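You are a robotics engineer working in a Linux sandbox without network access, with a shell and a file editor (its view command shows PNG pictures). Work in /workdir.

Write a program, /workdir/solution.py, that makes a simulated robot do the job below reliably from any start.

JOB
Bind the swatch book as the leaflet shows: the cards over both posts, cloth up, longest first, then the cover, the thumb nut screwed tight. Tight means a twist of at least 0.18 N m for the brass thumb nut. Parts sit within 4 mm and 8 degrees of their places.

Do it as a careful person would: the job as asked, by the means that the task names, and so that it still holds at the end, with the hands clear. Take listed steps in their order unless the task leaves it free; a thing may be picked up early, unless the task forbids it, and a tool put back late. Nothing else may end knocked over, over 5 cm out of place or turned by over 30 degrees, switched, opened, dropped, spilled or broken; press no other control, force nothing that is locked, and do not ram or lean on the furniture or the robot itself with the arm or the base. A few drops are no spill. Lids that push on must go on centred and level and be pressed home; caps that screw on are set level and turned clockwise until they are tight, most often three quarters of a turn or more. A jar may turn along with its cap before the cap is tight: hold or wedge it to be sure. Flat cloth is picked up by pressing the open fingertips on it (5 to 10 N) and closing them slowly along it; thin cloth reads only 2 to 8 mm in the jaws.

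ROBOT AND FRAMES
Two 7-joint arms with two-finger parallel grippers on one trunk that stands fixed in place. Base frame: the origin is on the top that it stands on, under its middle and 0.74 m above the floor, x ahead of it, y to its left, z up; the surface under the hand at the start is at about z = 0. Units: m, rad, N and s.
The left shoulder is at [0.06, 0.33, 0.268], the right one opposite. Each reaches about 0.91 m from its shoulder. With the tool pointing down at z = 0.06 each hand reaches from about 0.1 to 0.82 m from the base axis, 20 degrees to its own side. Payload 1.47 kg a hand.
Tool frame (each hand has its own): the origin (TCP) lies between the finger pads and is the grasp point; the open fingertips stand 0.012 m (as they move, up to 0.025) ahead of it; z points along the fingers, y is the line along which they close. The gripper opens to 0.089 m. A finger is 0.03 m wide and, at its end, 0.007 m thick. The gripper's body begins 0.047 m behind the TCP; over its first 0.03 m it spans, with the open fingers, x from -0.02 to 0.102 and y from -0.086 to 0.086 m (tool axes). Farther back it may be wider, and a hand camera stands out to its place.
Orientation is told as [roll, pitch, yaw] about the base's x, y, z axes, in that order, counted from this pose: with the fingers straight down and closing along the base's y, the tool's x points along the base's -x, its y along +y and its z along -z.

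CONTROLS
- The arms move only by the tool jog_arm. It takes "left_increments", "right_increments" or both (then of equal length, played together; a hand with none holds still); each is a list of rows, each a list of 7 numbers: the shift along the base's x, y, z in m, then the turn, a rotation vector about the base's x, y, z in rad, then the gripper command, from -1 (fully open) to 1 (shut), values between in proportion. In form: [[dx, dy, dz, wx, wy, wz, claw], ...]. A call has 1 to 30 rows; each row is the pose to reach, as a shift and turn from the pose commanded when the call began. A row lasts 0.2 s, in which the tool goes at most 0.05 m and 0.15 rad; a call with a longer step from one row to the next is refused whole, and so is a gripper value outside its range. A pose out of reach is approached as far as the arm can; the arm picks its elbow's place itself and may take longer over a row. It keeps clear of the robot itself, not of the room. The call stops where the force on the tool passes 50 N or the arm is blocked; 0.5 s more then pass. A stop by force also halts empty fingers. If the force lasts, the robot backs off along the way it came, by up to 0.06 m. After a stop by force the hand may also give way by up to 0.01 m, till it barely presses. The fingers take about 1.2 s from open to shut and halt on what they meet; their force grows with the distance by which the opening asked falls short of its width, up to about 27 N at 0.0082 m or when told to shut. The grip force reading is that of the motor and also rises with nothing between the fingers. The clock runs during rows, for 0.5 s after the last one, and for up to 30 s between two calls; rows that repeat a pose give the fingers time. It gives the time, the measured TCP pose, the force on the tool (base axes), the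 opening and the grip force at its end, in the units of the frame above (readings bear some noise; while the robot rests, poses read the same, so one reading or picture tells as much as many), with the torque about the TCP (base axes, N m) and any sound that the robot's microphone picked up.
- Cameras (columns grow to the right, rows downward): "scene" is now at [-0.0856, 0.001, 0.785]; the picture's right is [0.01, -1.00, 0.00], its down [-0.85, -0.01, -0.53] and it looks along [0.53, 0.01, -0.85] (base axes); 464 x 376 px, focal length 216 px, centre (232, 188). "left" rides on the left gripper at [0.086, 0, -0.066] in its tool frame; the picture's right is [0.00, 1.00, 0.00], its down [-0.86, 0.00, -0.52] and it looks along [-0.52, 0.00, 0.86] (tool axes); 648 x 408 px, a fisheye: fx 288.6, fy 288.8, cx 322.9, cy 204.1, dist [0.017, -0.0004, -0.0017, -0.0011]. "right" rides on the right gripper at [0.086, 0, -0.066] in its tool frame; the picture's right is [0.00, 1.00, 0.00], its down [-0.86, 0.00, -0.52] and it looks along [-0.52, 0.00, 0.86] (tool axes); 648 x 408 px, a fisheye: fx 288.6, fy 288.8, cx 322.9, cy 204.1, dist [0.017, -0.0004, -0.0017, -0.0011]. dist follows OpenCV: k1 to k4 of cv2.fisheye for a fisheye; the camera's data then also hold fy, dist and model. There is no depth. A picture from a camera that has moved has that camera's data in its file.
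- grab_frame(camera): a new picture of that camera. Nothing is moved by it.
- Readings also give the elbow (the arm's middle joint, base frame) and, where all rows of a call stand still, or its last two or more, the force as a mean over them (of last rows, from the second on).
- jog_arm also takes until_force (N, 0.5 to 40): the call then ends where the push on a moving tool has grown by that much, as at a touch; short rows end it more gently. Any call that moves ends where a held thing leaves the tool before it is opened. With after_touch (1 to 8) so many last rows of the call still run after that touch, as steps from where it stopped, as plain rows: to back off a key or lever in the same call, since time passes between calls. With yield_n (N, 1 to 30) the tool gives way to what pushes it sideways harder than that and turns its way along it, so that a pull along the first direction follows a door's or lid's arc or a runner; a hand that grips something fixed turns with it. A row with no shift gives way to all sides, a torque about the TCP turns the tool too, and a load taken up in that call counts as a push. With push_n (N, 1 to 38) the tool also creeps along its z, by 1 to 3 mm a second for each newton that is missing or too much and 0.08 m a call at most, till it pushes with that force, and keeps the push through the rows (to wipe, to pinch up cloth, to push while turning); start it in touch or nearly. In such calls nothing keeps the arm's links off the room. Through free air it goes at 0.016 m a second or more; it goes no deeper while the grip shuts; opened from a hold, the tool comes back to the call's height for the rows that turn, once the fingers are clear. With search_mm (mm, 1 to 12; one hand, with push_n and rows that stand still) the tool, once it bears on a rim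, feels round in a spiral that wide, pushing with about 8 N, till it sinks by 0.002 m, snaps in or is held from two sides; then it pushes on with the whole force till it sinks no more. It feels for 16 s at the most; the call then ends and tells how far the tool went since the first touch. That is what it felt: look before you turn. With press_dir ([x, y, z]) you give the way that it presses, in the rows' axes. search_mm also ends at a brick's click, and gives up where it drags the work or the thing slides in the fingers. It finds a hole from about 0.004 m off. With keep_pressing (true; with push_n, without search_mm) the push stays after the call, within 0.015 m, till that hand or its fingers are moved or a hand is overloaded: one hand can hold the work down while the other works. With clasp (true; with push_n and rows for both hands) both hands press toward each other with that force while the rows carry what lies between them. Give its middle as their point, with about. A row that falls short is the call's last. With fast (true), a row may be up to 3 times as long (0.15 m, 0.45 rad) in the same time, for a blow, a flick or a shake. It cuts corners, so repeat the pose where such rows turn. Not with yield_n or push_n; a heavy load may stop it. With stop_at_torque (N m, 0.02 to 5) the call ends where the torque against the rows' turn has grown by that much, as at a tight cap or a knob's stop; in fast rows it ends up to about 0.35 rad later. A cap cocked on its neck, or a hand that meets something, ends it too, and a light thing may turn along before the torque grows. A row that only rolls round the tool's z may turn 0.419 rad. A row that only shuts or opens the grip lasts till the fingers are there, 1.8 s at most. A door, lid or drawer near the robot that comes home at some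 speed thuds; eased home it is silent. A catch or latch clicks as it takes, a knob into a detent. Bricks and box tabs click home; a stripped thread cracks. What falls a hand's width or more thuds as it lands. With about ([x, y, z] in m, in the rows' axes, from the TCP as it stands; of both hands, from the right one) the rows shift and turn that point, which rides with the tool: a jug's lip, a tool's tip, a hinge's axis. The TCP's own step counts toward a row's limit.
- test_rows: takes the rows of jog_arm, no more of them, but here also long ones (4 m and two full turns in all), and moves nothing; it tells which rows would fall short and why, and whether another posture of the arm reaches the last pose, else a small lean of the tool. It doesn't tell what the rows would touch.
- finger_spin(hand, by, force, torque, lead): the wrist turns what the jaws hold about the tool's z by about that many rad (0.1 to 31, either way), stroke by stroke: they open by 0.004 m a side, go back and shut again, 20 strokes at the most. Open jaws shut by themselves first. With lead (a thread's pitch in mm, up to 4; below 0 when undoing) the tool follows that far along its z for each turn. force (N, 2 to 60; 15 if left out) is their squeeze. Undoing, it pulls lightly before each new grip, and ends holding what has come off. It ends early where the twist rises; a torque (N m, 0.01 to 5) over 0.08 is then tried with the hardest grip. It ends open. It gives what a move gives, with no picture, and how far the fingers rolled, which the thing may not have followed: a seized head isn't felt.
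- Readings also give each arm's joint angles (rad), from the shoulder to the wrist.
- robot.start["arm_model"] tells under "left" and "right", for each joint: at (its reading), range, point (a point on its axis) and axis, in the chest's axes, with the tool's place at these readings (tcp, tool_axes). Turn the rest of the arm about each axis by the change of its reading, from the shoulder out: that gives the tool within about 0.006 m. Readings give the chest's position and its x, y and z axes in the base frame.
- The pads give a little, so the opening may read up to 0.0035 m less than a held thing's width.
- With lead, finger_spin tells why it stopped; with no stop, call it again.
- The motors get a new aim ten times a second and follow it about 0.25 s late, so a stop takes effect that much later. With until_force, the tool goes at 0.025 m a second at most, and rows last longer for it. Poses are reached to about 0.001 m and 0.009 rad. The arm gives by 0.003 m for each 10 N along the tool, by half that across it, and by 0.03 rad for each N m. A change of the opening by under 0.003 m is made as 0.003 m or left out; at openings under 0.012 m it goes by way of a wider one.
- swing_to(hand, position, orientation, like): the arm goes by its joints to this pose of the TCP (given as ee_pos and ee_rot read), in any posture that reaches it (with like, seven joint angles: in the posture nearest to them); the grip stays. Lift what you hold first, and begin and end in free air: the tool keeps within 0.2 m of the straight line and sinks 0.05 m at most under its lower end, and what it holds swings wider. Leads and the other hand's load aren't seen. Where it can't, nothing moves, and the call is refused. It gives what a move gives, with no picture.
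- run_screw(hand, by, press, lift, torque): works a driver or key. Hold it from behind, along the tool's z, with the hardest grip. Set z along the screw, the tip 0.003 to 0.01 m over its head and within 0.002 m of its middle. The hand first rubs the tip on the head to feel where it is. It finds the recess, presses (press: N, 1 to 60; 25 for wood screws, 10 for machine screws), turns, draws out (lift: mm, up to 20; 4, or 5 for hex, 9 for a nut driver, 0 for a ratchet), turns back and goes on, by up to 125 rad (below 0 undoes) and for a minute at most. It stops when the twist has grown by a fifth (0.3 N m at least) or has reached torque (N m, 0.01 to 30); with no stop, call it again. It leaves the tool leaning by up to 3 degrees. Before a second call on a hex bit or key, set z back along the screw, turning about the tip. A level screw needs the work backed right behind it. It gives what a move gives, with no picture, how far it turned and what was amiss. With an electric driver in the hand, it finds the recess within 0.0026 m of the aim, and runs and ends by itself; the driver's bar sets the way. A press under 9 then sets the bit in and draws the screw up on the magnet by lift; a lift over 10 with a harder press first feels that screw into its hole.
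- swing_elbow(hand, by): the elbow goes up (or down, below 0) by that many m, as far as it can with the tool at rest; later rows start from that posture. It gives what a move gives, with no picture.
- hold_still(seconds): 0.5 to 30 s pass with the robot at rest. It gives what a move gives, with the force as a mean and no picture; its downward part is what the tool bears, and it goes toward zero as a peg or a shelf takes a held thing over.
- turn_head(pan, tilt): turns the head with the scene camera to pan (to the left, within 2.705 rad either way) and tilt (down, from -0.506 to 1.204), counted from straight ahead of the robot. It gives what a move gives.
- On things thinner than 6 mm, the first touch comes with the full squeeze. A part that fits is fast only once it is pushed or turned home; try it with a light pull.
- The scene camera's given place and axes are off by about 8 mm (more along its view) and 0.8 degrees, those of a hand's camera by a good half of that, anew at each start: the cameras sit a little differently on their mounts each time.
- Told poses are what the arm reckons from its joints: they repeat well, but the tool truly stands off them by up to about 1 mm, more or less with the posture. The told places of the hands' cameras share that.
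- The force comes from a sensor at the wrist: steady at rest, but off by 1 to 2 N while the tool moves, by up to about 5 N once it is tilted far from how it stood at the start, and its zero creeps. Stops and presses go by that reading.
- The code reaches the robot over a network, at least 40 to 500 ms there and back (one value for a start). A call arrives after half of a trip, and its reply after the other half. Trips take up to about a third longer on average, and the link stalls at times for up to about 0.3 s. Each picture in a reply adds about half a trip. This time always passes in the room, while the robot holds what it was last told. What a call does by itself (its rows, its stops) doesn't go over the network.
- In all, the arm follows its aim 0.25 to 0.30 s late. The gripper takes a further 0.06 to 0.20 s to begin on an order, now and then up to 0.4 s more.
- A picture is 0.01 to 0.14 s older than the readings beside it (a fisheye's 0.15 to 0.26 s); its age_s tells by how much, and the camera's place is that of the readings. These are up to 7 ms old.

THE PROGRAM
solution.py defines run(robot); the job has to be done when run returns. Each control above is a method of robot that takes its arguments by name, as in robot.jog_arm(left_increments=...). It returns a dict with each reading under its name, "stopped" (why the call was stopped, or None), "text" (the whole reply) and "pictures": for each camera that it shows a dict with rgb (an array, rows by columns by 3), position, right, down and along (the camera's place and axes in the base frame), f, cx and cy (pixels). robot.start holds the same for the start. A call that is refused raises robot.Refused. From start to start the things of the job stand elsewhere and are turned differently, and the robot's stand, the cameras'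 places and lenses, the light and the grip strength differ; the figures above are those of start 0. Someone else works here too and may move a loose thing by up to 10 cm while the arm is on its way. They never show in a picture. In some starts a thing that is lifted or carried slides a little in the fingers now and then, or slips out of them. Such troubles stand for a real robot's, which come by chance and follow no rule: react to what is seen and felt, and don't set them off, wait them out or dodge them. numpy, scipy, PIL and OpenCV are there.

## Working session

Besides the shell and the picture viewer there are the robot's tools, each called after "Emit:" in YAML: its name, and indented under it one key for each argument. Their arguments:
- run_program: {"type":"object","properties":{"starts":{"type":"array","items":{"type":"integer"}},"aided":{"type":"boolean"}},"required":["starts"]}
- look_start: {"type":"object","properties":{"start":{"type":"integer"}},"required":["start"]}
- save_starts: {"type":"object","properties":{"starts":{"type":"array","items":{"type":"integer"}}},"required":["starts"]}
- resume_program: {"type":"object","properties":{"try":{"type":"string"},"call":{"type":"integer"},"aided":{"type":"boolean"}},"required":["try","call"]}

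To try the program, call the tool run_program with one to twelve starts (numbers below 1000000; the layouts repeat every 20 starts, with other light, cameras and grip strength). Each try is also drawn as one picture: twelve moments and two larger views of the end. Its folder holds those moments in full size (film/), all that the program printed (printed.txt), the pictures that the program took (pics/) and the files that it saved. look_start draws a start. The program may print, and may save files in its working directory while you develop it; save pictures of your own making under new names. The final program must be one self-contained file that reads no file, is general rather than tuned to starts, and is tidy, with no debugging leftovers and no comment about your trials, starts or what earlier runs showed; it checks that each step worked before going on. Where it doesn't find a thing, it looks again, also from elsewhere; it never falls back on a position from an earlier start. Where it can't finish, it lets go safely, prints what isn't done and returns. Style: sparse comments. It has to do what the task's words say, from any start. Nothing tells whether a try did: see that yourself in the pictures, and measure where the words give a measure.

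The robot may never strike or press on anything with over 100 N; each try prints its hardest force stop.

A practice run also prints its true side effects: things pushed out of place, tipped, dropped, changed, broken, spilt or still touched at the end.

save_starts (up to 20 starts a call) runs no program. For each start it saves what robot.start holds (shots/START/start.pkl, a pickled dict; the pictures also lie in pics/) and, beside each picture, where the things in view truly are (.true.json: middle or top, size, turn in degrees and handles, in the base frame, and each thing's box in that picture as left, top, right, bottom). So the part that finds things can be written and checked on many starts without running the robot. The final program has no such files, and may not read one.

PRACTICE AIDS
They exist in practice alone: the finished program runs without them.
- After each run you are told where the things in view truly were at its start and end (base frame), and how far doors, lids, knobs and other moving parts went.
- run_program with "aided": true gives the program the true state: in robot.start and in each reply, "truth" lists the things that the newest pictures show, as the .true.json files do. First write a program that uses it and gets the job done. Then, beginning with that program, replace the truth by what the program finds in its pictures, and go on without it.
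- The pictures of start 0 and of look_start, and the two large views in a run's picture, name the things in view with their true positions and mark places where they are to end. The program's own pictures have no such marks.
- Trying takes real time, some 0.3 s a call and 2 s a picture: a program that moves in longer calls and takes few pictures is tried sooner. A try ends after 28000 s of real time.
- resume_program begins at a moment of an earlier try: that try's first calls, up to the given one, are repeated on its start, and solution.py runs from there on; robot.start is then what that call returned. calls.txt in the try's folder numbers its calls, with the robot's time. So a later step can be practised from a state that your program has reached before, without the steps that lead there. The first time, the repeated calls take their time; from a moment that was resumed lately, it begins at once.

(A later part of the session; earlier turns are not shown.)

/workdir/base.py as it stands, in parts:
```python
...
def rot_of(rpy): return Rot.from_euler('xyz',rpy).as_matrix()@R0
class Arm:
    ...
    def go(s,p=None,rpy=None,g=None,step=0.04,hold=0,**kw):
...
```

```bash
cd /workdir; grep -v "swatch book back" runs/003_start0/printed.txt; cat > mont.py <<'E'
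import sys,glob
from PIL import Image, ImageDraw
def mont(fs,out,nc=3,scale=1):
    ims=[Image.open(f) for f in fs]; w,h=int(648*scale),int(408*scale)
    M=Image.new('RGB',(w*nc,h*((len(ims)+nc-1)//nc)))
    for i,(f,im) in enumerate(zip(fs,ims)):
        im=im.convert('RGB').resize((w,h),Image.LANCZOS); ImageDraw.Draw(im).text((3,3),f.split('/')[-1],fill=(0,255,0)); M.paste(im,((i%nc)*w,(i//nc)*h))
    M.save(out)
if __name__=='__main__':
    fs=[f for f in sorted(glob.glob(sys.argv[1]+'/pics/*.png')) if '/000_' not in f]
    a,b=(int(sys.argv[2]),int(sys.argv[3])) if len(sys.argv)>3 else (0,12)
    mont(fs[a:b if b else None],'v/m.png'); print(len(fs))
E
python3 mont.py runs/003_start0
```

```text
right [ 0.35 -0.3   0.25] -> [0.3499, -0.3007, 0.2493] [0.003, 0.0, 0.002] F [0.0, -0.1, -0.2] T [0.02, 0.0, 0.0] op 0.0889 0.1 None 2.0 []
left [0.385 0.135 0.12 ] -> [0.385, 0.1353, 0.1201] [0.004, 0.003, 0.002] F [-0.2, 0.1, 0.0] T [-0.02, -0.05, 0.0] op 0.0661 0.1 None 3.9 []
[0.3851, 0.1351, 0.1201] [0.0, 0.002, 0.002]
[0.3851, 0.1351, 0.1201] [0.0, 0.002, 0.002]
[0.3851, 0.1351, 0.1201] [0.0, 0.002, 0.002]
left [0.3853 0.1353 0.12  ] -> [0.3851, 0.1351, 0.1201] [0.0, 0.002, 0.002] F [-0.3, 0.1, 0.0] T [-0.02, -0.06, 0.0] op 0.0661 0.0 None 9.0 []
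left [0.3856 0.1356 0.12  ] -> [0.3851, 0.1351, 0.1201] [0.0, 0.002, 0.002] F [-0.3, 0.2, 0.1] T [-0.03, -0.05, 0.01] op 0.0661 0.1 None 10.1 []
left [0.3859 0.1359 0.12  ] -> [0.3862, 0.136, 0.1202] [0.0, 0.002, 0.002] F [-0.3, 0.1, 0.1] T [-0.03, -0.06, 0.0] op 0.0661 0.0 None 11.2 []
left [0.3862 0.1362 0.12  ] -> [0.3861, 0.1359, 0.1202] [0.0, 0.002, 0.002] F [-0.3, 0.2, 0.2] T [-0.03, -0.05, 0.0] op 0.0661 0.1 None 12.3 []
left [0.3859 0.1359 0.12  ] -> [0.3861, 0.1359, 0.1202] [0.0, 0.002, 0.002] F [-0.3, 0.2, 0.1] T [-0.03, -0.06, 0.0] op 0.0661 0.0 None 13.4 []
left [0.3856 0.1356 0.12  ] -> [0.3861, 0.1359, 0.1202] [0.0, 0.002, 0.002] F [-0.1, 0.3, 0.1] T [-0.04, -0.02, 0.0] op 0.0661 0.0 None 14.4 []
left [0.3853 0.1353 0.12  ] -> [0.3851, 0.1347, 0.1201] [0.0, 0.002, 0.002] F [-0.2, 0.1, 0.1] T [-0.01, -0.03, 0.0] op 0.0661 0.0 None 15.5 []
left [0.385 0.135 0.12 ] -> [0.3852, 0.1348, 0.1201] [0.0, 0.002, 0.002] F [0.1, 0.2, 0.1] T [-0.02, 0.01, -0.01] op 0.0661 0.0 None 16.6 []
     {'name': 'green swatch card', 'centre': [0.332, 0.135, 0.038], 'size': [0.052, 0.152, 0.004], 'yaw': -90.0, 'tilt': 0, 'foot_top_z': [0.036, 0.04]}
left [0.385 0.135 0.07 ] -> [0.3848, 0.1349, 0.07] [0.001, 0.004, 0.002] F [-0.2, 0.2, 0.2] T [-0.03, -0.05, 0.0] op 0.0661 0.0 None 18.5 []
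left [0.385 0.135 0.04 ] -> [0.3853, 0.1343, 0.0468] [0.0, 0.0, 0.002] F [-0.3, 0.4, 1.2] T [-0.04, -0.05, -0.02] op 0.0661 0.1 stopped in row 10 (left hand): the force on the tool changed by as much as was asked; the commanded pose now lies on the row's line, as far along as the tool got 21.4 []
left [0.3853 0.1343 0.0498] -> [0.385, 0.1346, 0.0497] [0.0, 0.002, 0.002] F [-0.2, 0.1, -0.1] T [-0.02, -0.04, -0.01] op 0.0661 0.1 None 22.5 []
left [0.3853 0.1343 0.0498] -> [0.3852, 0.1345, 0.0497] [0.0, 0.002, 0.002] F [-0.2, 0.3, 0.1] T [-0.04, -0.05, -0.01] op 0.0559 0.1 None 24.6 []
left [0.385 0.135 0.04 ] -> [0.3857, 0.1351, 0.0488] [0.0, 0.0, 0.002] F [-0.4, 0.3, 0.6] T [-0.03, -0.07, 0.01] op 0.0559 0.1 stopped in row 3 (left hand): the force on the tool changed by as much as was asked; the commanded pose now lies on the row's line, as far along as the tool got 26.0 []
left [0.385 0.135 0.057] -> [0.3843, 0.1352, 0.0565] [0.0, 0.0, 0.0] F [-0.1, 0.2, 0.1] T [-0.03, -0.03, -0.01] op 0.0559 0.0 None 27.1 []
     {'name': 'green swatch card', 'centre': [0.332, 0.135, 0.038], 'size': [0.052, 0.152, 0.004], 'yaw': -90.0, 'tilt': 0, 'foot_top_z': [0.036, 0.04]}
left [0.385 0.135 0.057] -> [0.3846, 0.1353, 0.0567] [0.0, 0.0, 0.002] F [-0.1, 0.3, 0.2] T [-0.06, -0.03, -0.01] op 0.0521 2.4 None 29.5 []
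left [0.385 0.135 0.057] -> [0.3847, 0.1353, 0.0568] [0.0, 0.0, 0.002] F [-0.5, 0.5, 0.8] T [-0.05, -0.06, 0.0] op 0.0521 14.6 None 31.6 []
     {'name': 'green swatch card', 'centre': [0.332, 0.135, 0.038], 'size': [0.052, 0.152, 0.004], 'yaw': -90.0, 'tilt': 0, 'foot_top_z': [0.036, 0.04]}
left [0.385 0.135 0.13 ] -> [0.3836, 0.135, 0.1295] [0.001, 0.002, 0.002] F [-0.7, 0.5, -0.3] T [-0.07, -0.12, -0.01] op 0.0521 14.6 None 33.4 []
     {'name': 'green swatch card', 'centre': [0.332, 0.135, 0.111], 'size': [0.052, 0.152, 0.004], 'yaw': -90.0, 'tilt': 0, 'foot_top_z': [0.109, 0.113]}
left [0.385 0.135 0.13 ] -> [0.3845, 0.1349, 0.13] [0.0, 0.0, 0.002] F [-0.2, 0.4, -0.3] T [-0.06, -0.05, -0.01] op 0.0521 25.9 None 35.8 []
     {'name': 'green swatch card', 'centre': [0.332, 0.135, 0.111], 'size': [0.052, 0.152, 0.004], 'yaw': -90.0, 'tilt': 0, 'foot_top_z': [0.109, 0.113]}
left [0.385 0.04  0.125] -> [0.3841, 0.0396, 0.1247] [0.0, 0.0, 0.002] F [-0.2, 0.3, -0.4] T [-0.04, -0.06, -0.01] op 0.0521 26.2 None 38.0 []
     {'name': 'green swatch card', 'centre': [0.331, 0.04, 0.106], 'size': [0.052, 0.152, 0.004], 'yaw': -90.0, 'tilt': 0, 'foot_top_z': [0.103, 0.108]}
left [0.433 0.04  0.125] -> [0.4324, 0.0404, 0.1245] [0.0, 0.0, 0.002] F [-0.1, 0.5, 0.0] T [-0.07, -0.03, 0.0] op 0.0521 26.2 None 39.8 []
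     {'name': 'green swatch card', 'centre': [0.38, 0.04, 0.106], 'size': [0.052, 0.152, 0.004], 'yaw': -90.0, 'tilt': 0, 'foot_top_z': [0.104, 0.108]}
left [0.433 0.04  0.105] -> [0.4325, 0.0396, 0.1051] [0.0, 0.0, 0.002] F [-0.4, 0.3, 0.0] T [-0.05, -0.08, -0.01] op 0.0521 26.5 None 43.4 []
     {'name': 'green swatch card', 'centre': [0.379, 0.04, 0.086], 'size': [0.052, 0.152, 0.004], 'yaw': -90.0, 'tilt': 0, 'foot_top_z': [0.084, 0.088]}
left [0.433 0.04  0.055] -> [0.4329, 0.0406, 0.0597] [0.0, 0.0, 0.002] F [-0.7, 0.5, 0.8] T [-0.06, -0.06, 0.0] op 0.0521 26.4 stopped in row 17 (left hand): the force on the tool changed by as much as was asked; the commanded pose now lies on the row's line, as far along as the tool got 48.3 []
     {'name': 'green swatch card', 'centre': [0.38, 0.04, 0.041], 'size': [0.052, 0.152, 0.004], 'yaw': -90.0, 'tilt': 0, 'foot_top_z': [0.039, 0.043]}
left [0.4329 0.0406 0.0597] -> [0.433, 0.0405, 0.0597] [0.0, 0.0, 0.002] F [-0.2, 0.5, 0.0] T [-0.08, -0.04, -0.01] op 0.0661 0.1 None 51.0 []
left [0.433 0.04  0.13 ] -> [0.4326, 0.0397, 0.1302] [-0.002, -0.002, 0.0] F [-0.3, 0.4, 0.1] T [-0.05, -0.04, -0.01] op 0.0661 0.1 None 52.2 []
     {'name': 'green swatch card', 'centre': [0.38, 0.04, 0.039], 'size': [0.052, 0.152, 0.004], 'yaw': -90.0, 'tilt': 0, 'foot_top_z': [0.037, 0.041]}
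10
```

View /workdir/v/m.png

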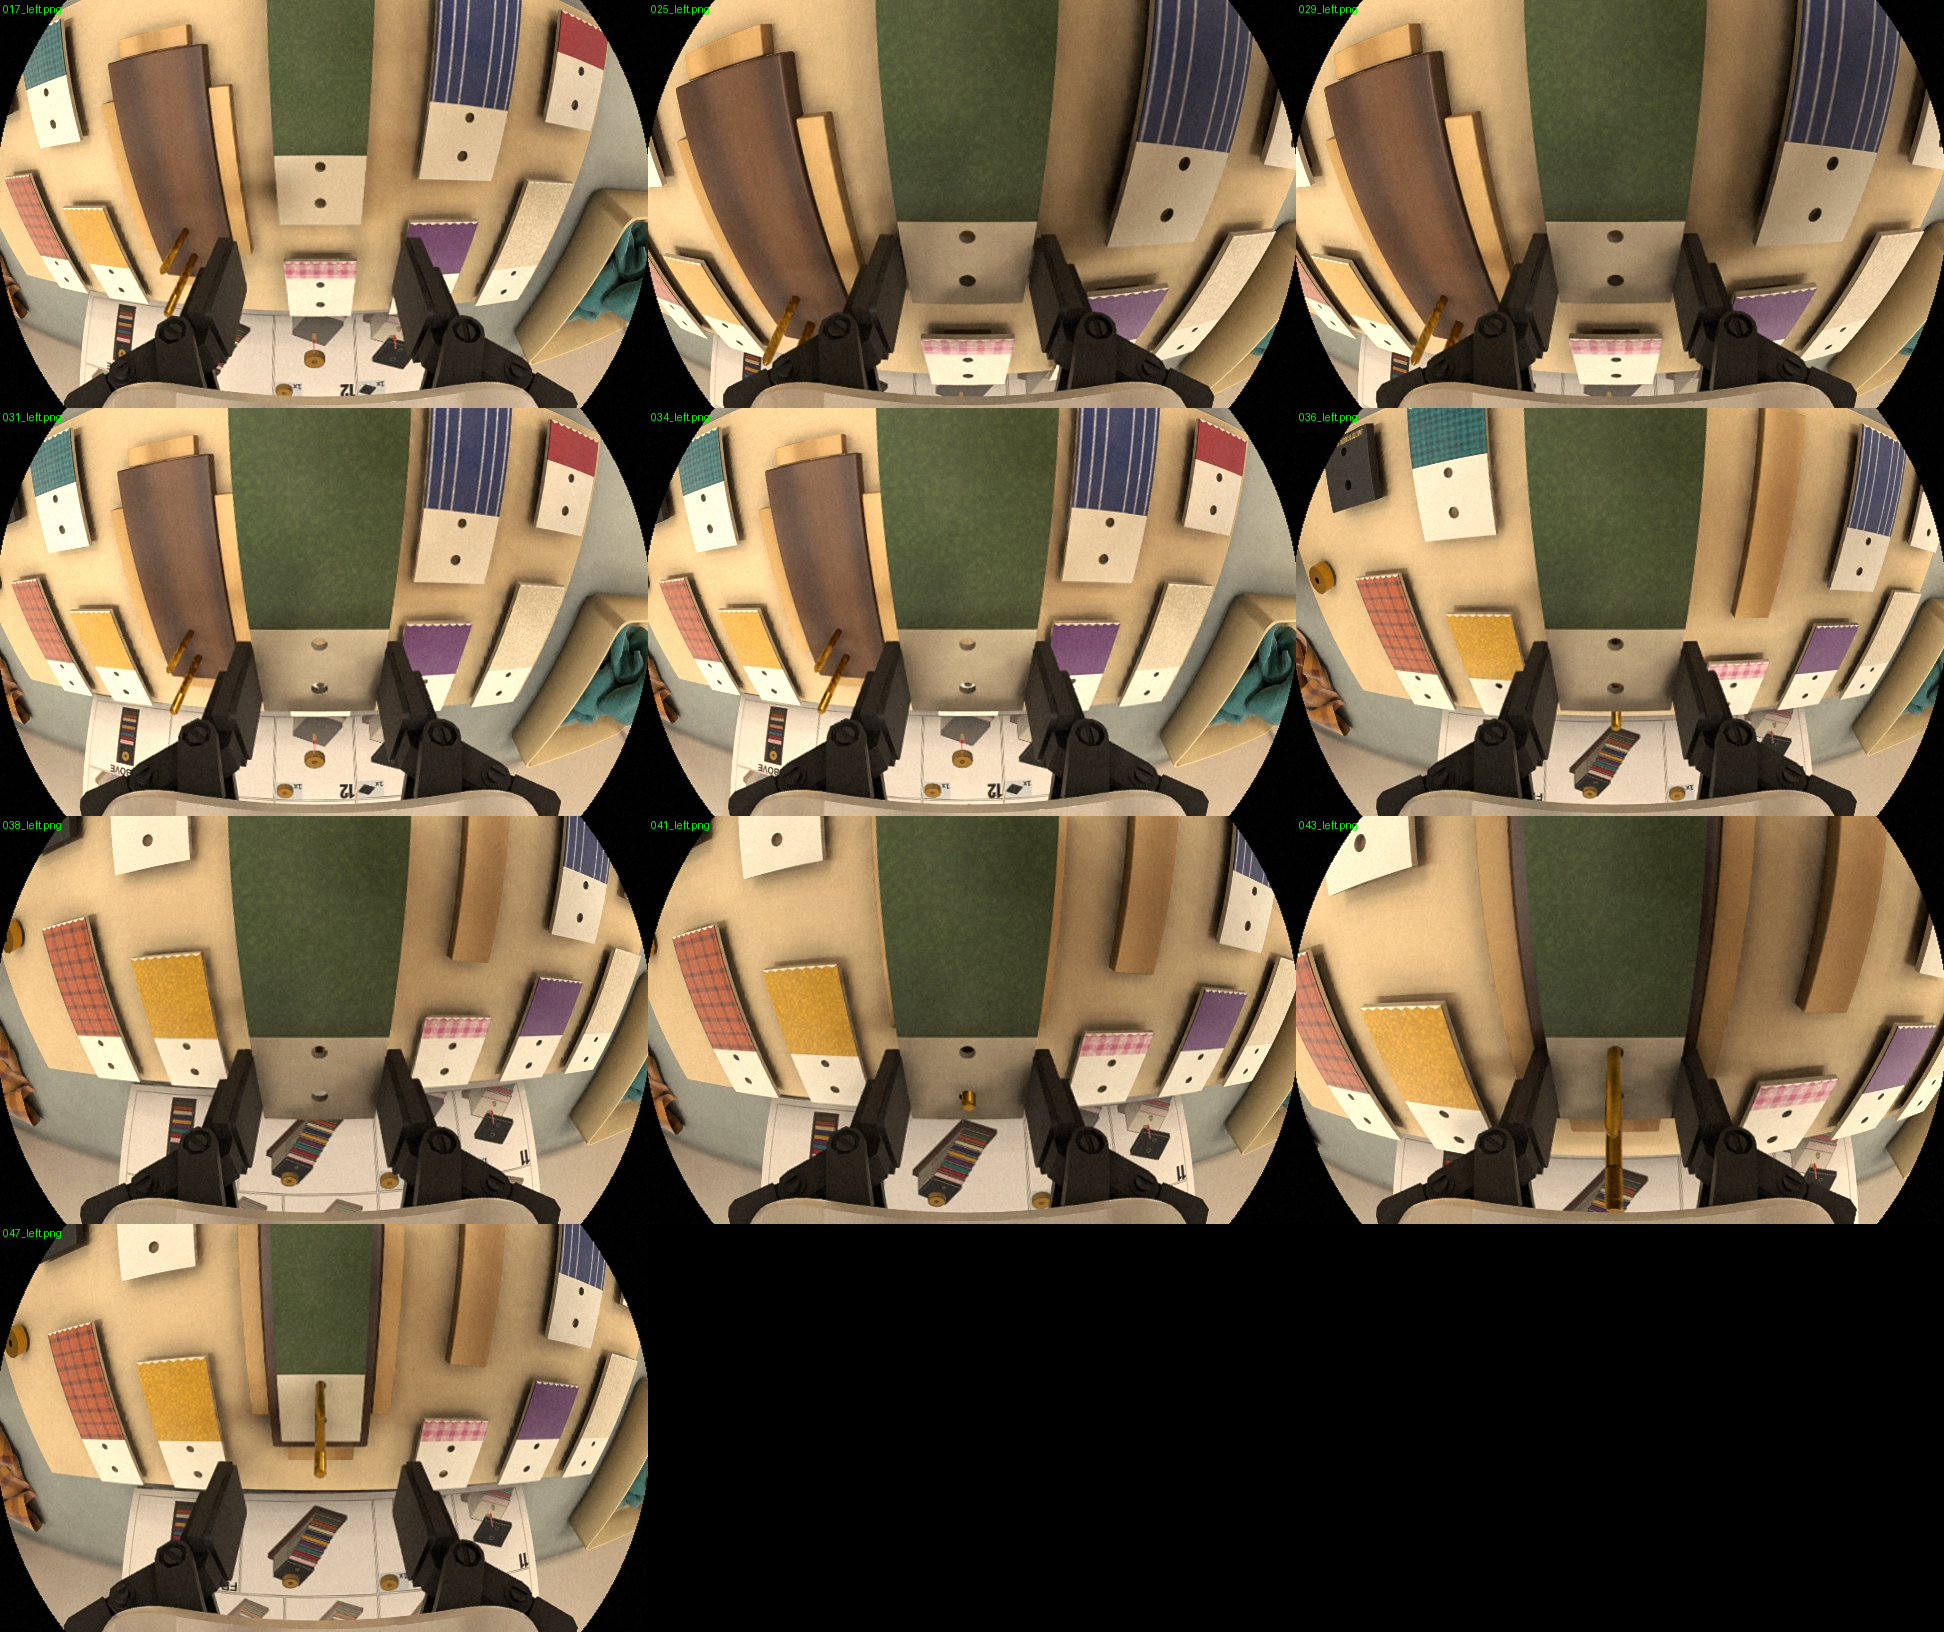

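```bash
cd /workdir; cat base.py > solution.py; cat >> solution.py <<'E'
def G(w): return 1-2*w/0.089
def run(robot):
    A={'left':Arm(robot,'left'),'right':Arm(robot,'right')}
    out=[]; T={t['name']:t for t in robot.start['truth']}
    def snap(a,name,what):
        r=robot.grab_frame(camera=a.side); out.append((name,r,a.last))
        for t in r.get('truth',[]):
            if 'size' not in t: continue
            o=T.get(t['name'])
            if t['name']==what or (o and np.abs(np.array(o['centre'])-t['centre']).max()>0.0015): print('    ',name,t['name'],t['centre'],t['yaw'],t['tilt'],'' if t['name']==what else 'MOVED from %s'%o['centre'])
            T[t['name']]=t
    def fine(a,p,rpy):
        p=np.array(p); r=a.go(p,rpy,hold=1)
        for i in range(3):
            e=p-np.array(r[a.side+'_ee_pos'])
            if np.hypot(*e[:2])<0.0004: break
            r=a.go(a.p+e,hold=1)
    back=np.array(T['swatch book back']['centre']); post=back[:2]+[0.060,0]
    park={'left':[0.36,back[1]+0.3,0.22],'right':[0.36,back[1]-0.3,0.22]}
    for h in A: A[h].go(park[h],[0,0,0])
    names=[c+' swatch card' for c in 'green orange cream blue yellow purple teal red pink'.split()]+['black book cover']
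    cur=None; top=0.037
    def hole(t):
        ang=np.radians(t['yaw']+90); u=np.array([np.cos(ang),np.sin(ang)])
        return np.array(t['centre'][:2])+u*(t['size'][1]/2-0.016),ang,u
    for n in names:
        h='left' if T[n]['centre'][1]>back[1] else 'right'; a=A[h]
        if cur and cur!=h: A[cur].go(park[cur],[0,0,0])
        cur=h
        for k in range(3):
            p,ang,u=hole(T[n]); a.go([*(p-0.007*u),0.13],[0,0,ang],g=G(0.068)); snap(a,'above',n)
            if np.linalg.norm(hole(T[n])[0]-p)<0.002: break
        zb=T[n]['foot_top_z'][0]
        a.go([*(p-0.007*u),zb+0.0215]); snap(a,'low',n)
        a.go(g=1,hold=2)
        a.go([*(p-0.007*u),0.125]); snap(a,'lifted',n)
        a.go([post[0]-0.007,post[1],0.125],[0,0,0]); snap(a,'over',n)
        if a.last[h+'_opening']<0.04: print('LOST'); break
        p,ang,u=hole(T[n]); e=post-p
        fine(a,[*(np.array(a.last[h+'_ee_pos'][:2])+(e if np.linalg.norm(e)>0.0015 else (post-[0.007,0])-a.last[h+'_ee_pos'][:2])),0.119],[0,0,-ang])
        r=a.go([*a.p[:2],top+0.018],step=0.004,until_force=5); snap(a,'down',n)
        if a.p[2]>top+0.03: print('STUCK'); break
        a.go(g=G(0.064),hold=1); a.go([*a.p[:2],0.13]); top+=T[n]['size'][2]
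    else:
        n='brass thumb nut'; a=A['right']
        for k in range(3):
            p=np.array(T[n]['centre'][:2]); a.go([*p,0.13],[0,0,0],g=G(0.05)); snap(a,'above',n)
            if np.linalg.norm(T[n]['centre'][:2]-p)<0.002: break
        a.go([*p,0.055]); snap(a,'low',n); a.go(g=1,hold=2); a.go([*p,0.135]); snap(a,'lifted',n)
        a.go([*post,0.135]); fine(a,[*post,0.126],[0,0,0]); snap(a,'over',n)
        a.go([*a.p[:2],0.105],step=0.002,until_force=4); snap(a,'down',n)
    pickle.dump(out,open('out.pkl','wb'))
E
```

```text
(no output)
```

Emit:
run_program:
  starts: [0]
  aided: true

```text
start 0: the program ran to its end; ended at 18 s after 14 calls; force stops 0; side effects: swatch green is still touched; picture: runs/004_start0/film.png
truly, at the start (base frame, m): green swatch card middle [0.332, 0.135, 0.038], turned -90.0 degrees; orange swatch card middle [0.434, -0.14, 0.038], turned -90.0 degrees; cream swatch card middle [0.439, 0.305, 0.038], turned -90.0 degrees; blue swatch card middle [0.315, 0.22, 0.038], turned -90.0 degrees; yellow swatch card middle [0.45, -0.055, 0.038], turned -90.0 degrees; purple swatch card middle [0.455, 0.22, 0.038], turned -90.0 degrees; teal swatch card middle [0.299, -0.055, 0.038], turned -90.0 degrees; red swatch card middle [0.293, 0.305, 0.038], turned -90.0 degrees; pink swatch card middle [0.472, 0.135, 0.038], turned -90.0 degrees; black book cover middle [0.282, -0.14, 0.04], turned -90.0 degrees; brass thumb nut middle [0.36, -0.225, 0.035], turned -90.0 degrees; swatch book back middle [0.38, 0.04, 0.061], turned -90.0 degrees; swatch work board middle [0.38, 0.04, 0.018], turned -90.0 degrees; swatch book leaflet middle [0.635, 0.05, 0.133], turned -89.0 degrees; teal t-shirt middle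 [0.527, 0.554, 0.036], its own corners (two of the hem, then the upper outer ends) [[0.519, 0.572, 0.025], [0.513, 0.552, 0.005], [0.588, 0.535, 0.005], [0.423, 0.53, 0.012]], the middle of its top edge [0.524, 0.492, 0.005], 19% lying open; sample basket middle [0.52, 0.55, 0.03], turned -90.0 degrees
truly, at the end (base frame, m): green swatch card middle [0.379, 0.039, 0.095], turned -90.0 degrees; orange swatch card middle [0.434, -0.14, 0.038], turned -90.0 degrees; cream swatch card middle [0.439, 0.305, 0.038], turned -90.0 degrees; blue swatch card middle [0.315, 0.22, 0.038], turned -90.0 degrees; yellow swatch card middle [0.45, -0.055, 0.038], turned -90.0 degrees; purple swatch card middle [0.455, 0.22, 0.038], turned -90.0 degrees; teal swatch card middle [0.299, -0.055, 0.038], turned -90.0 degrees; red swatch card middle [0.293, 0.305, 0.038], turned -90.0 degrees; pink swatch card middle [0.472, 0.135, 0.038], turned -90.0 degrees; black book cover middle [0.282, -0.14, 0.04], turned -90.0 degrees; brass thumb nut middle [0.36, -0.225, 0.035], turned -90.0 degrees; swatch book back middle [0.38, 0.04, 0.061], turned -90.0 degrees; swatch work board middle [0.38, 0.04, 0.018], turned -90.0 degrees; swatch book leaflet middle [0.635, 0.05, 0.133], turned -89.0 degrees; checked neckerchief middle [0.542, -0.468, 0.021], its own corners [[0.514, -0.506, 0.001], [0.441, -0.419, 0.004], [0.515, -0.406, 0.025], [0.67, -0.557, 0.001]], 26% lying open
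left [0.36 0.34 0.22] -> [0.3597, 0.3397, 0.2196] [-0.002, 0.0, 0.0] F [-0.2, 0.1, 0.1] T [-0.01, -0.04, 0.0] op 0.0889 0.0 None 1.6 []
right [ 0.36 -0.26  0.22] -> [0.3599, -0.2599, 0.2196] [0.002, 0.001, 0.0] F [-0.1, 0.0, 0.2] T [-0.01, -0.02, -0.01] op 0.0889 0.1 None 3.7 []
left [0.385 0.135 0.13 ] -> [0.3854, 0.1347, 0.1299] [0.004, 0.003, 0.002] F [-0.3, 0.1, 0.3] T [-0.03, -0.05, 0.0] op 0.068 0.2 None 5.8 []
     above green swatch card [0.332, 0.135, 0.038] -90.0 0 
left [0.385  0.135  0.0575] -> [0.3854, 0.1347, 0.0575] [0.002, 0.003, 0.002] F [-0.2, 0.3, 0.0] T [-0.05, -0.06, 0.01] op 0.068 0.0 None 7.6 []
     low green swatch card [0.332, 0.135, 0.038] -90.0 0 
left [0.385  0.135  0.0575] -> [0.3851, 0.1345, 0.0574] [0.0, 0.002, 0.002] F [-0.3, 0.2, 0.3] T [-0.03, -0.06, 0.0] op 0.0521 26.1 None 10.2 []
left [0.385 0.135 0.125] -> [0.3843, 0.135, 0.1244] [0.0, 0.002, 0.002] F [-0.1, 0.0, -0.1] T [-0.02, -0.03, 0.0] op 0.0521 26.2 None 11.5 []
     lifted green swatch card [0.331, 0.135, 0.105] -90.0 0 
left [0.433 0.04  0.125] -> [0.4329, 0.0396, 0.1249] [0.0, 0.002, 0.0] F [0.0, 0.5, -0.1] T [-0.08, -0.02, 0.0] op 0.0521 25.9 None 13.5 []
     over green swatch card [0.38, 0.04, 0.106] -90.0 1 
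left [0.433 0.04  0.119] -> [0.4333, 0.0398, 0.1184] [0.0, 0.002, 0.002] F [-0.2, 0.3, 0.0] T [-0.05, -0.04, 0.0] op 0.0521 26.5 None 15.3 []
left [0.433 0.04  0.055] -> [0.4324, 0.0389, 0.115] [0.0, 0.002, 0.0] F [0.1, 0.3, -0.1] T [-0.04, 0.0, 0.0] op 0.0521 25.8 stopped in row 3 (left hand): the force on the tool changed by as much as was asked; the commanded pose now lies on the row's line, as far along as the tool got 16.8 []
     down green swatch card [0.379, 0.039, 0.095] -90.0 0 
STUCK
```

```bash
cd /workdir; cat runs/004_start0/calls.txt; cat base.py > solution.py; cat >> solution.py <<'E'
def G(w): return 1-2*w/0.089
def run(robot):
    a=Arm(robot,'left'); a.g=1
    def tr():
        r=robot.grab_frame(camera='left')
        for t in r['truth']:
            if 'green' in t['name'] or 'back' in t['name']: print('     ',t['name'][:5],t['centre'],t['yaw'],t['tilt'],t['foot_top_z'])
    for off in [(0,0),(0.0015,0),(0,0.0015),(-0.002,-0.001),(0.002,0.002)]:
        print('=== off',off)
        a.go([0.433+off[0],0.04+off[1],0.135],[0,0,0])
        for z in (0.128,0.124,0.121,0.118): a.go([0.433+off[0],0.04+off[1],z])
        r=a.go(hold=1,push_n=6,search_mm=4); print(r['text'].split('head pan')[1][16:], [k for k in r if k not in robot.start])
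        a.p=np.array(r['left_ee_pos'])
        tr()
        a.go([*a.p[:2],0.13],step=0.01)
        tr()
E
```

```text
1 1.6 s jog_arm
2 3.7 s jog_arm
3 5.8 s jog_arm
4 6.1 s grab_frame
5 7.6 s jog_arm
6 7.9 s grab_frame
7 10.2 s jog_arm
8 11.5 s jog_arm
9 11.8 s grab_frame
10 13.5 s jog_arm
11 13.8 s grab_frame
12 15.3 s jog_arm
13 16.8 s jog_arm
14 17.2 s grab_frame
```

Emit:
resume_program:
  try: "runs/004_start0"
  call: 10
  aided: true

```text
start 0: the program ran to its end; ended at 121 s after 45 calls; force stops 0; side effects: swatch green is still touched; picture: runs/005_start0/film.png
truly, at the start (base frame, m): green swatch card middle [0.332, 0.135, 0.038], turned -90.0 degrees; orange swatch card middle [0.434, -0.14, 0.038], turned -90.0 degrees; cream swatch card middle [0.439, 0.305, 0.038], turned -90.0 degrees; blue swatch card middle [0.315, 0.22, 0.038], turned -90.0 degrees; yellow swatch card middle [0.45, -0.055, 0.038], turned -90.0 degrees; purple swatch card middle [0.455, 0.22, 0.038], turned -90.0 degrees; teal swatch card middle [0.299, -0.055, 0.038], turned -90.0 degrees; red swatch card middle [0.293, 0.305, 0.038], turned -90.0 degrees; pink swatch card middle [0.472, 0.135, 0.038], turned -90.0 degrees; black book cover middle [0.282, -0.14, 0.04], turned -90.0 degrees; brass thumb nut middle [0.36, -0.225, 0.035], turned -90.0 degrees; swatch book back middle [0.38, 0.04, 0.061], turned -90.0 degrees; swatch work board middle [0.38, 0.04, 0.018], turned -90.0 degrees; swatch book leaflet middle [0.635, 0.05, 0.133], turned -89.0 degrees; teal t-shirt middle [0.527, 0.554, 0.036], its own corners (two of the hem, then the upper outer ends) [[0.519, 0.572, 0.025], [0.513, 0.552, 0.005], [0.588, 0.535, 0.005], [0.423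, 0.53, 0.012]], the middle of its top edge [0.524, 0.492, 0.005], 19% lying open; sample basket middle [0.52, 0.55, 0.03], turned -90.0 degrees
truly, at the end (base frame, m): green swatch card middle [0.379, 0.041, 0.111], turned -90.0 degrees; orange swatch card middle [0.434, -0.14, 0.038], turned -90.0 degrees; cream swatch card middle [0.439, 0.305, 0.038], turned -90.0 degrees; blue swatch card middle [0.315, 0.22, 0.038], turned -90.0 degrees; yellow swatch card middle [0.45, -0.055, 0.038], turned -90.0 degrees; purple swatch card middle [0.455, 0.22, 0.038], turned -90.0 degrees; teal swatch card middle [0.299, -0.055, 0.038], turned -90.0 degrees; red swatch card middle [0.293, 0.305, 0.038], turned -90.0 degrees; pink swatch card middle [0.472, 0.135, 0.038], turned -90.0 degrees; black book cover middle [0.282, -0.14, 0.04], turned -90.0 degrees; brass thumb nut middle [0.36, -0.225, 0.035], turned -90.0 degrees; swatch book back middle [0.379, 0.041, 0.061], turned -90.0 degrees; swatch work board middle [0.38, 0.04, 0.018], turned -90.0 degrees; swatch book leaflet middle [0.635, 0.05, 0.133], turned -89.0 degrees; checked neckerchief middle [0.542, -0.468, 0.021], its own corners [[0.514, -0.506, 0.001], [0.441, -0.419, 0.004], [0.515, -0.406, 0.025], [0.67, -0.557, 0.001]], 26% lying open
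.431 0.039 0.118] -> [0.4321, 0.0393, 0.0991] [0.002, -0.009, 0.0] F [0.1, 0.2, 0.4] T [-0.04, -0.03, -0.01] op 0.0521 26.1 stopped in row 2 (left hand): it sank and bears again, or is held from two sides; the commanded pose is now the measured one 100.8 []
1.012]
stopped in row 2 (left hand): it sank and bears again, or is held from two sides; the commanded pose is now the measured one ['left_mean force', 'right_mean force', 'the left tool went since the first touch', 'stopped in row 2 (left hand)']
      green [0.379, 0.039, 0.079] -90.0 1 [0.076, 0.082]
      swatc [0.379, 0.04, 0.061] -90.0 0 [0.027, 0.094]
left [0.4321 0.0393 0.13  ] -> [0.432, 0.0394, 0.1306] [0.002, -0.009, 0.0] F [-0.5, 0.3, 0.2] T [-0.06, -0.09, -0.01] op 0.0521 25.8 None 103.0 []
      green [0.379, 0.039, 0.11] -90.0 1 [0.107, 0.113]
      swatc [0.379, 0.04, 0.061] -90.0 0 [0.027, 0.094]
=== off (0.002, 0.002)
left [0.435 0.042 0.135] -> [0.4352, 0.0418, 0.1353] [0.001, 0.0, 0.0] F [-0.1, 0.5, -0.1] T [-0.08, -0.03, -0.01] op 0.0521 26.2 None 104.6 []
left [0.435 0.042 0.128] -> [0.435, 0.042, 0.1277] [0.003, 0.0, -0.002] F [-0.9, 0.5, -0.2] T [-0.08, -0.16, -0.01] op 0.0521 26.7 None 105.7 []
left [0.435 0.042 0.124] -> [0.4351, 0.0419, 0.124] [0.001, 0.0, 0.0] F [-0.4, 0.3, 0.2] T [-0.05, -0.08, 0.0] op 0.0521 26.5 None 106.8 []
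left [0.435 0.042 0.121] -> [0.4354, 0.0416, 0.1217] [0.001, 0.0, 0.0] F [-0.1, 0.5, 0.3] T [-0.09, -0.04, 0.0] op 0.0521 26.3 None 107.9 []
left [0.435 0.042 0.118] -> [0.4353, 0.0416, 0.1182] [0.001, 0.0, 0.0] F [-0.3, 0.5, 0.0] T [-0.08, -0.08, -0.01] op 0.0521 25.9 None 109.0 []
left [0.435 0.042 0.118] -> [0.4324, 0.0411, 0.0594] [0.001, 0.0, 0.002] F [-0.2, 0.8, 1.2] T [-0.11, -0.07, 0.0] op 0.0521 26.3 stopped in row 2 (left hand): it sank and bears again, or is held from two sides; the commanded pose is now the measured one 117.8 []
1.012]
stopped in row 2 (left hand): it sank and bears again, or is held from two sides; the commanded pose is now the measured one ['left_mean force', 'right_mean force', 'the left tool went since the first touch', 'stopped in row 2 (left hand)']
      green [0.379, 0.041, 0.04] -90.0 0 [0.038, 0.042]
      swatc [0.38, 0.04, 0.06] -90.0 0 [0.027, 0.094]
left [0.4324 0.0411 0.13  ] -> [0.4321, 0.041, 0.1307] [0.001, -0.002, 0.002] F [-0.4, 0.3, 0.2] T [-0.07, -0.09, -0.01] op 0.0521 26.2 None 120.8 []
      green [0.379, 0.041, 0.111] -90.0 0 [0.109, 0.113]
      swatc [0.379, 0.041, 0.061] -90.0 0 [0.027, 0.094]
```

```bash
cd /workdir; cut -c1-220 runs/005_start0/printed.txt
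```

```text
=== off (0, 0)
left [0.433 0.04  0.135] -> [0.4334, 0.041, 0.1354] [0.0, 0.002, 0.002] F [-0.5, 0.1, -0.2] T [-0.01, -0.09, 0.0] op 0.0521 26.6 None 14.6 []
left [0.433 0.04  0.128] -> [0.4338, 0.0408, 0.1278] [0.0, 0.002, 0.002] F [-0.2, 0.2, 0.1] T [-0.03, -0.05, 0.01] op 0.0521 25.5 None 15.7 []
left [0.433 0.04  0.124] -> [0.4335, 0.0408, 0.1235] [0.0, 0.002, 0.002] F [-0.1, 0.3, 0.0] T [-0.05, -0.04, 0.0] op 0.0521 25.5 None 16.8 []
left [0.433 0.04  0.121] -> [0.4334, 0.0406, 0.121] [0.0, 0.002, 0.002] F [0.0, 0.4, -0.2] T [-0.07, -0.02, 0.0] op 0.0521 26.3 None 17.9 []
left [0.433 0.04  0.118] -> [0.4337, 0.0404, 0.1178] [0.0, 0.002, 0.002] F [-0.2, 0.4, 0.1] T [-0.05, -0.05, 0.01] op 0.0521 26.3 None 18.9 []
left [0.433 0.04  0.118] -> [0.4322, 0.0397, 0.0596] [0.0, -0.003, -0.001] F [2.6, -0.9, 3.6] T [0.01, -0.04, -0.04] op 0.0521 25.9 None 41.0 []
1.012] ['left_mean force', 'right_mean force', 'the left tool went since the first touch']
      green [0.379, 0.04, 0.04] -90.0 1 [0.038, 0.043]
      swatc [0.379, 0.04, 0.06] -90.0 0 [0.027, 0.094]
left [0.4322 0.0397 0.13  ] -> [0.4306, 0.0412, 0.1273] [0.0, 0.0, -0.002] F [-0.2, 0.4, 0.0] T [-0.06, -0.05, -0.01] op 0.0521 26.0 None 44.1 []
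      green [0.377, 0.041, 0.108] -90.0 0 [0.106, 0.11]
      swatc [0.38, 0.04, 0.061] -90.0 0 [0.027, 0.094]
=== off (0.0015, 0)
left [0.4345 0.04   0.135 ] -> [0.4331, 0.0411, 0.1335] [0.0, 0.0, -0.002] F [-0.2, 0.1, 0.3] T [-0.02, -0.04, -0.01] op 0.0521 25.7 None 45.7 []
left [0.4345 0.04   0.128 ] -> [0.4326, 0.0414, 0.1254] [0.002, 0.002, -0.002] F [-0.2, 0.5, 0.0] T [-0.08, -0.05, -0.01] op 0.0521 25.2 None 46.8 []
left [0.4345 0.04   0.124 ] -> [0.4325, 0.041, 0.1219] [0.0, 0.0, -0.002] F [-0.2, 0.4, -0.1] T [-0.06, -0.05, -0.01] op 0.0521 25.9 None 47.9 []
left [0.4345 0.04   0.121 ] -> [0.4331, 0.0411, 0.1188] [0.0, 0.0, -0.002] F [-0.3, 0.3, 0.0] T [-0.05, -0.08, 0.0] op 0.0521 26.3 None 49.0 []
left [0.4345 0.04   0.118 ] -> [0.4328, 0.0412, 0.1157] [0.002, 0.0, -0.002] F [-0.3, 0.5, -0.3] T [-0.08, -0.06, -0.01] op 0.0521 25.9 None 50.1 []
left [0.4345 0.04   0.118 ] -> [0.4333, 0.0387, 0.0601] [0.014, 0.002, 0.0] F [4.7, 8.8, 5.3] T [-0.12, -0.18, 0.05] op 0.0521 26.5 None 72.0 []
1.012] ['left_mean force', 'right_mean force', 'the left tool went since the first touch']
      green [0.38, 0.039, 0.041] -90.0 0 [0.038, 0.043]
      swatc [0.38, 0.039, 0.061] -90.0 1 [0.027, 0.095]
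left [0.4333 0.0387 0.13  ] -> [0.4292, 0.0334, 0.1275] [0.014, 0.011, -0.012] F [-0.1, 0.5, 0.1] T [-0.1, -0.02, -0.01] op 0.0521 26.1 None 74.8 []
      green [0.376, 0.034, 0.109] -91.0 1 [0.106, 0.112]
      swatc [0.38, 0.04, 0.061] -90.0 0 [0.027, 0.094]
=== off (0, 0.0015)
left [0.433  0.0415 0.135 ] -> [0.429, 0.0358, 0.1332] [0.014, 0.009, -0.012] F [0.0, 0.4, 0.1] T [-0.06, -0.03, -0.01] op 0.0521 26.0 None 76.4 []
left [0.433  0.0415 0.128 ] -> [0.4291, 0.0361, 0.1263] [0.014, 0.009, -0.01] F [0.0, 0.2, 0.3] T [-0.06, -0.03, -0.01] op 0.0521 26.5 None 77.5 []
left [0.433  0.0415 0.124 ] -> [0.4287, 0.0362, 0.1218] [0.014, 0.011, -0.012] F [-0.2, 0.5, -0.2] T [-0.07, -0.05, -0.01] op 0.0521 25.9 None 78.6 []
left [0.433  0.0415 0.121 ] -> [0.4293, 0.036, 0.1187] [0.014, 0.011, -0.012] F [-0.3, 0.2, -0.1] T [-0.03, -0.06, -0.01] op 0.0521 26.0 None 79.7 []
left [0.433  0.0415 0.118 ] -> [0.4292, 0.0359, 0.1165] [0.014, 0.009, -0.012] F [-0.2, 0.4, 0.0] T [-0.07, -0.04, -0.01] op 0.0521 26.2 None 80.8 []
left [0.433  0.0415 0.118 ] -> [0.4322, 0.0387, 0.0992] [0.019, 0.002, -0.011] F [0.1, 0.6, 1.3] T [-0.07, -0.07, -0.01] op 0.0521 25.8 stopped in row 2 (left hand): it sank and bears again, or is held from two sides; th
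1.012]
stopped in row 2 (left hand): it sank and bears again, or is held from two sides; the commanded pose is now the measured one ['left_mean force', 'right_mean force', 'the left tool went since the first touch', 'stopped in
      green [0.379, 0.04, 0.08] -91.0 1 [0.078, 0.082]
      swatc [0.379, 0.04, 0.061] -90.0 0 [0.027, 0.094]
left [0.4322 0.0387 0.13  ] -> [0.4321, 0.0393, 0.1305] [0.019, 0.002, -0.011] F [-0.3, 0.6, 0.0] T [-0.08, -0.07, -0.01] op 0.0521 26.3 None 90.4 []
      green [0.379, 0.04, 0.111] -91.0 1 [0.109, 0.113]
      swatc [0.379, 0.04, 0.061] -90.0 0 [0.027, 0.094]
=== off (-0.002, -0.001)
left [0.431 0.039 0.135] -> [0.431, 0.0392, 0.1347] [0.002, 0.001, -0.001] F [-0.3, 0.4, 0.0] T [-0.06, -0.07, -0.01] op 0.0521 26.5 None 92.0 []
left [0.431 0.039 0.128] -> [0.4315, 0.039, 0.1279] [0.002, 0.001, -0.001] F [-0.2, 0.5, 0.1] T [-0.07, -0.05, -0.01] op 0.0521 25.7 None 93.1 []
left [0.431 0.039 0.124] -> [0.4313, 0.0388, 0.1245] [0.002, 0.001, -0.001] F [-0.3, 0.3, 0.3] T [-0.05, -0.08, -0.01] op 0.0521 26.1 None 94.2 []
left [0.431 0.039 0.121] -> [0.4309, 0.0389, 0.1209] [0.002, 0.001, -0.001] F [-0.3, 0.4, 0.3] T [-0.07, -0.06, -0.01] op 0.0521 26.2 None 95.3 []
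left [0.431 0.039 0.118] -> [0.431, 0.039, 0.1176] [0.002, 0.001, -0.001] F [0.0, 0.4, 0.0] T [-0.06, -0.02, -0.01] op 0.0521 26.1 None 96.4 []
left [0.431 0.039 0.118] -> [0.4321, 0.0393, 0.0991] [0.002, -0.009, 0.0] F [0.1, 0.2, 0.4] T [-0.04, -0.03, -0.01] op 0.0521 26.1 stopped in row 2 (left hand): it sank and bears again, or is held from two sides; the com
1.012]
stopped in row 2 (left hand): it sank and bears again, or is held from two sides; the commanded pose is now the measured one ['left_mean force', 'right_mean force', 'the left tool went since the first touch', 'stopped in
      green [0.379, 0.039, 0.079] -90.0 1 [0.076, 0.082]
      swatc [0.379, 0.04, 0.061] -90.0 0 [0.027, 0.094]
left [0.4321 0.0393 0.13  ] -> [0.432, 0.0394, 0.1306] [0.002, -0.009, 0.0] F [-0.5, 0.3, 0.2] T [-0.06, -0.09, -0.01] op 0.0521 25.8 None 103.0 []
      green [0.379, 0.039, 0.11] -90.0 1 [0.107, 0.113]
      swatc [0.379, 0.04, 0.061] -90.0 0 [0.027, 0.094]
=== off (0.002, 0.002)
left [0.435 0.042 0.135] -> [0.4352, 0.0418, 0.1353] [0.001, 0.0, 0.0] F [-0.1, 0.5, -0.1] T [-0.08, -0.03, -0.01] op 0.0521 26.2 None 104.6 []
left [0.435 0.042 0.128] -> [0.435, 0.042, 0.1277] [0.003, 0.0, -0.002] F [-0.9, 0.5, -0.2] T [-0.08, -0.16, -0.01] op 0.0521 26.7 None 105.7 []
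left [0.435 0.042 0.124] -> [0.4351, 0.0419, 0.124] [0.001, 0.0, 0.0] F [-0.4, 0.3, 0.2] T [-0.05, -0.08, 0.0] op 0.0521 26.5 None 106.8 []
left [0.435 0.042 0.121] -> [0.4354, 0.0416, 0.1217] [0.001, 0.0, 0.0] F [-0.1, 0.5, 0.3] T [-0.09, -0.04, 0.0] op 0.0521 26.3 None 107.9 []
left [0.435 0.042 0.118] -> [0.4353, 0.0416, 0.1182] [0.001, 0.0, 0.0] F [-0.3, 0.5, 0.0] T [-0.08, -0.08, -0.01] op 0.0521 25.9 None 109.0 []
left [0.435 0.042 0.118] -> [0.4324, 0.0411, 0.0594] [0.001, 0.0, 0.002] F [-0.2, 0.8, 1.2] T [-0.11, -0.07, 0.0] op 0.0521 26.3 stopped in row 2 (left hand): it sank and bears again, or is held from two sides; the comma
1.012]
stopped in row 2 (left hand): it sank and bears again, or is held from two sides; the commanded pose is now the measured one ['left_mean force', 'right_mean force', 'the left tool went since the first touch', 'stopped in
      green [0.379, 0.041, 0.04] -90.0 0 [0.038, 0.042]
      swatc [0.38, 0.04, 0.06] -90.0 0 [0.027, 0.094]
left [0.4324 0.0411 0.13  ] -> [0.4321, 0.041, 0.1307] [0.001, -0.002, 0.002] F [-0.4, 0.3, 0.2] T [-0.07, -0.09, -0.01] op 0.0521 26.2 None 120.8 []
      green [0.379, 0.041, 0.111] -90.0 0 [0.109, 0.113]
      swatc [0.379, 0.041, 0.061] -90.0 0 [0.027, 0.094]
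```

```bash
cd /workdir; cat > aided.py <<'E'
def G(w): return 1-2*w/0.089
def run(robot):
    A={'left':Arm(robot,'left'),'right':Arm(robot,'right')}
    out=[]; T={t['name']:t for t in robot.start['truth']}
    def snap(a,name,what):
        r=robot.grab_frame(camera=a.side); out.append((name,what,r,a.last))
        for t in r.get('truth',[]):
            if 'size' not in t: continue
            o=T.get(t['name'])
            if t['name']==what or (o and np.abs(np.array(o['centre'])-t['centre']).max()>0.0025): print('    ',name,t['name'],t['centre'],t['yaw'],t['tilt'],'' if t['name']==what else 'MOVED from %s'%o['centre'])
            T[t['name']]=t
    def pos(a): return np.array(a.last[a.side+'_ee_pos'])
    def sync(a):
        a.p=pos(a); a.R=rot_of(a.last[a.side+'_ee_rot'])
    def creep(a,p,zs,rpy):
        a.go([*p,zs[0]],rpy)
        for z in zs[1:]:
            e=p-pos(a)[:2]
            a.go([*(a.p[:2]+0.6*e),z])
    back=np.array(T['swatch book back']['centre']); post=back[:2]+[0.060,0]
    park={'left':[0.36,back[1]+0.3,0.22],'right':[0.36,back[1]-0.3,0.22]}
    for h in A: A[h].go(park[h],[0,0,0])
    names=[c+' swatch card' for c in 'green orange cream blue yellow purple teal red pink'.split()]+['black book cover']
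    cur=None; top=0.037
    def hole(t):
        ang=np.radians(t['yaw']+90); u=np.array([np.cos(ang),np.sin(ang)])
        return np.array(t['centre'][:2])+u*(t['size'][1]/2-0.016),ang,u
    def part(n,top):
        nonlocal cur
        h='left' if T[n]['centre'][1]>back[1] else 'right'; a=A[h]
        if cur and cur!=h: A[cur].go(park[cur],[0,0,0])
        cur=h
        for k in range(3):
            p,ang,u=hole(T[n]); a.go([*(p-0.007*u),0.135],[0,0,ang],g=G(0.068)); snap(a,'above',n)
            if np.linalg.norm(hole(T[n])[0]-p)<0.002: break
        zb=T[n]['foot_top_z'][0]
        a.go([*(p-0.007*u),zb+0.0215]); snap(a,'low',n)
        if np.linalg.norm(hole(T[n])[0]-p)>0.003:
            print('MOVED LATE'); a.go([*a.p[:2],0.135]); return 0
        a.go(g=1,hold=2)
        a.go([*(p-0.007*u),0.13])
        a.go([post[0]-0.007,post[1],0.13],[0,0,0]); snap(a,'over',n)
        if a.last[h+'_opening']<0.04: print('LOST'); return 0
        p,ang,u=hole(T[n]); e=post-p
        tgt=pos(a)[:2]+e if np.linalg.norm(e)>0.0018 else post-[0.007,0]
        creep(a,tgt,[0.126,0.123,0.120,0.118],[0,0,-ang])
        for k in range(4):
            r=a.go([*a.p[:2],top+0.018],step=0.004,until_force=5)
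            if a.p[2]<top+0.027: break
            print('BLOCKED'); snap(a,'blocked',n)
            if a.p[2]>0.108: r=a.go(hold=1,push_n=6,search_mm=4); sync(a)
            else: r=a.go(hold=5,push_n=8); sync(a)
        else: print('STUCK'); return -1
        snap(a,'down',n)
        a.go(g=G(0.064),hold=1); a.go([*a.p[:2],0.135]); return 1
    for n in names:
        for k in range(3):
            ok=part(n,top)
            if ok: break
        if ok!=1: break
        top+=T[n]['size'][2]
    else:
        n='brass thumb nut'; a=A['right']
        for k in range(3):
            p=np.array(T[n]['centre'][:2]); a.go([*p,0.135],[0,0,0],g=G(0.05)); snap(a,'above',n)
            if np.linalg.norm(T[n]['centre'][:2]-p)<0.002: break
        a.go([*p,0.055]); snap(a,'low',n); a.go(g=1,hold=2); a.go([*p,0.135]); snap(a,'lifted',n)
        a.go([*post,0.135]); snap(a,'over',n); creep(a,post,[0.132,0.129,0.126],[0,0,0])
        a.go([*a.p[:2],0.105],step=0.002,until_force=4); snap(a,'down',n)
    pickle.dump(out,open('out.pkl','wb'))
E
cat base.py aided.py > solution.py
```

```text
(no output)
```

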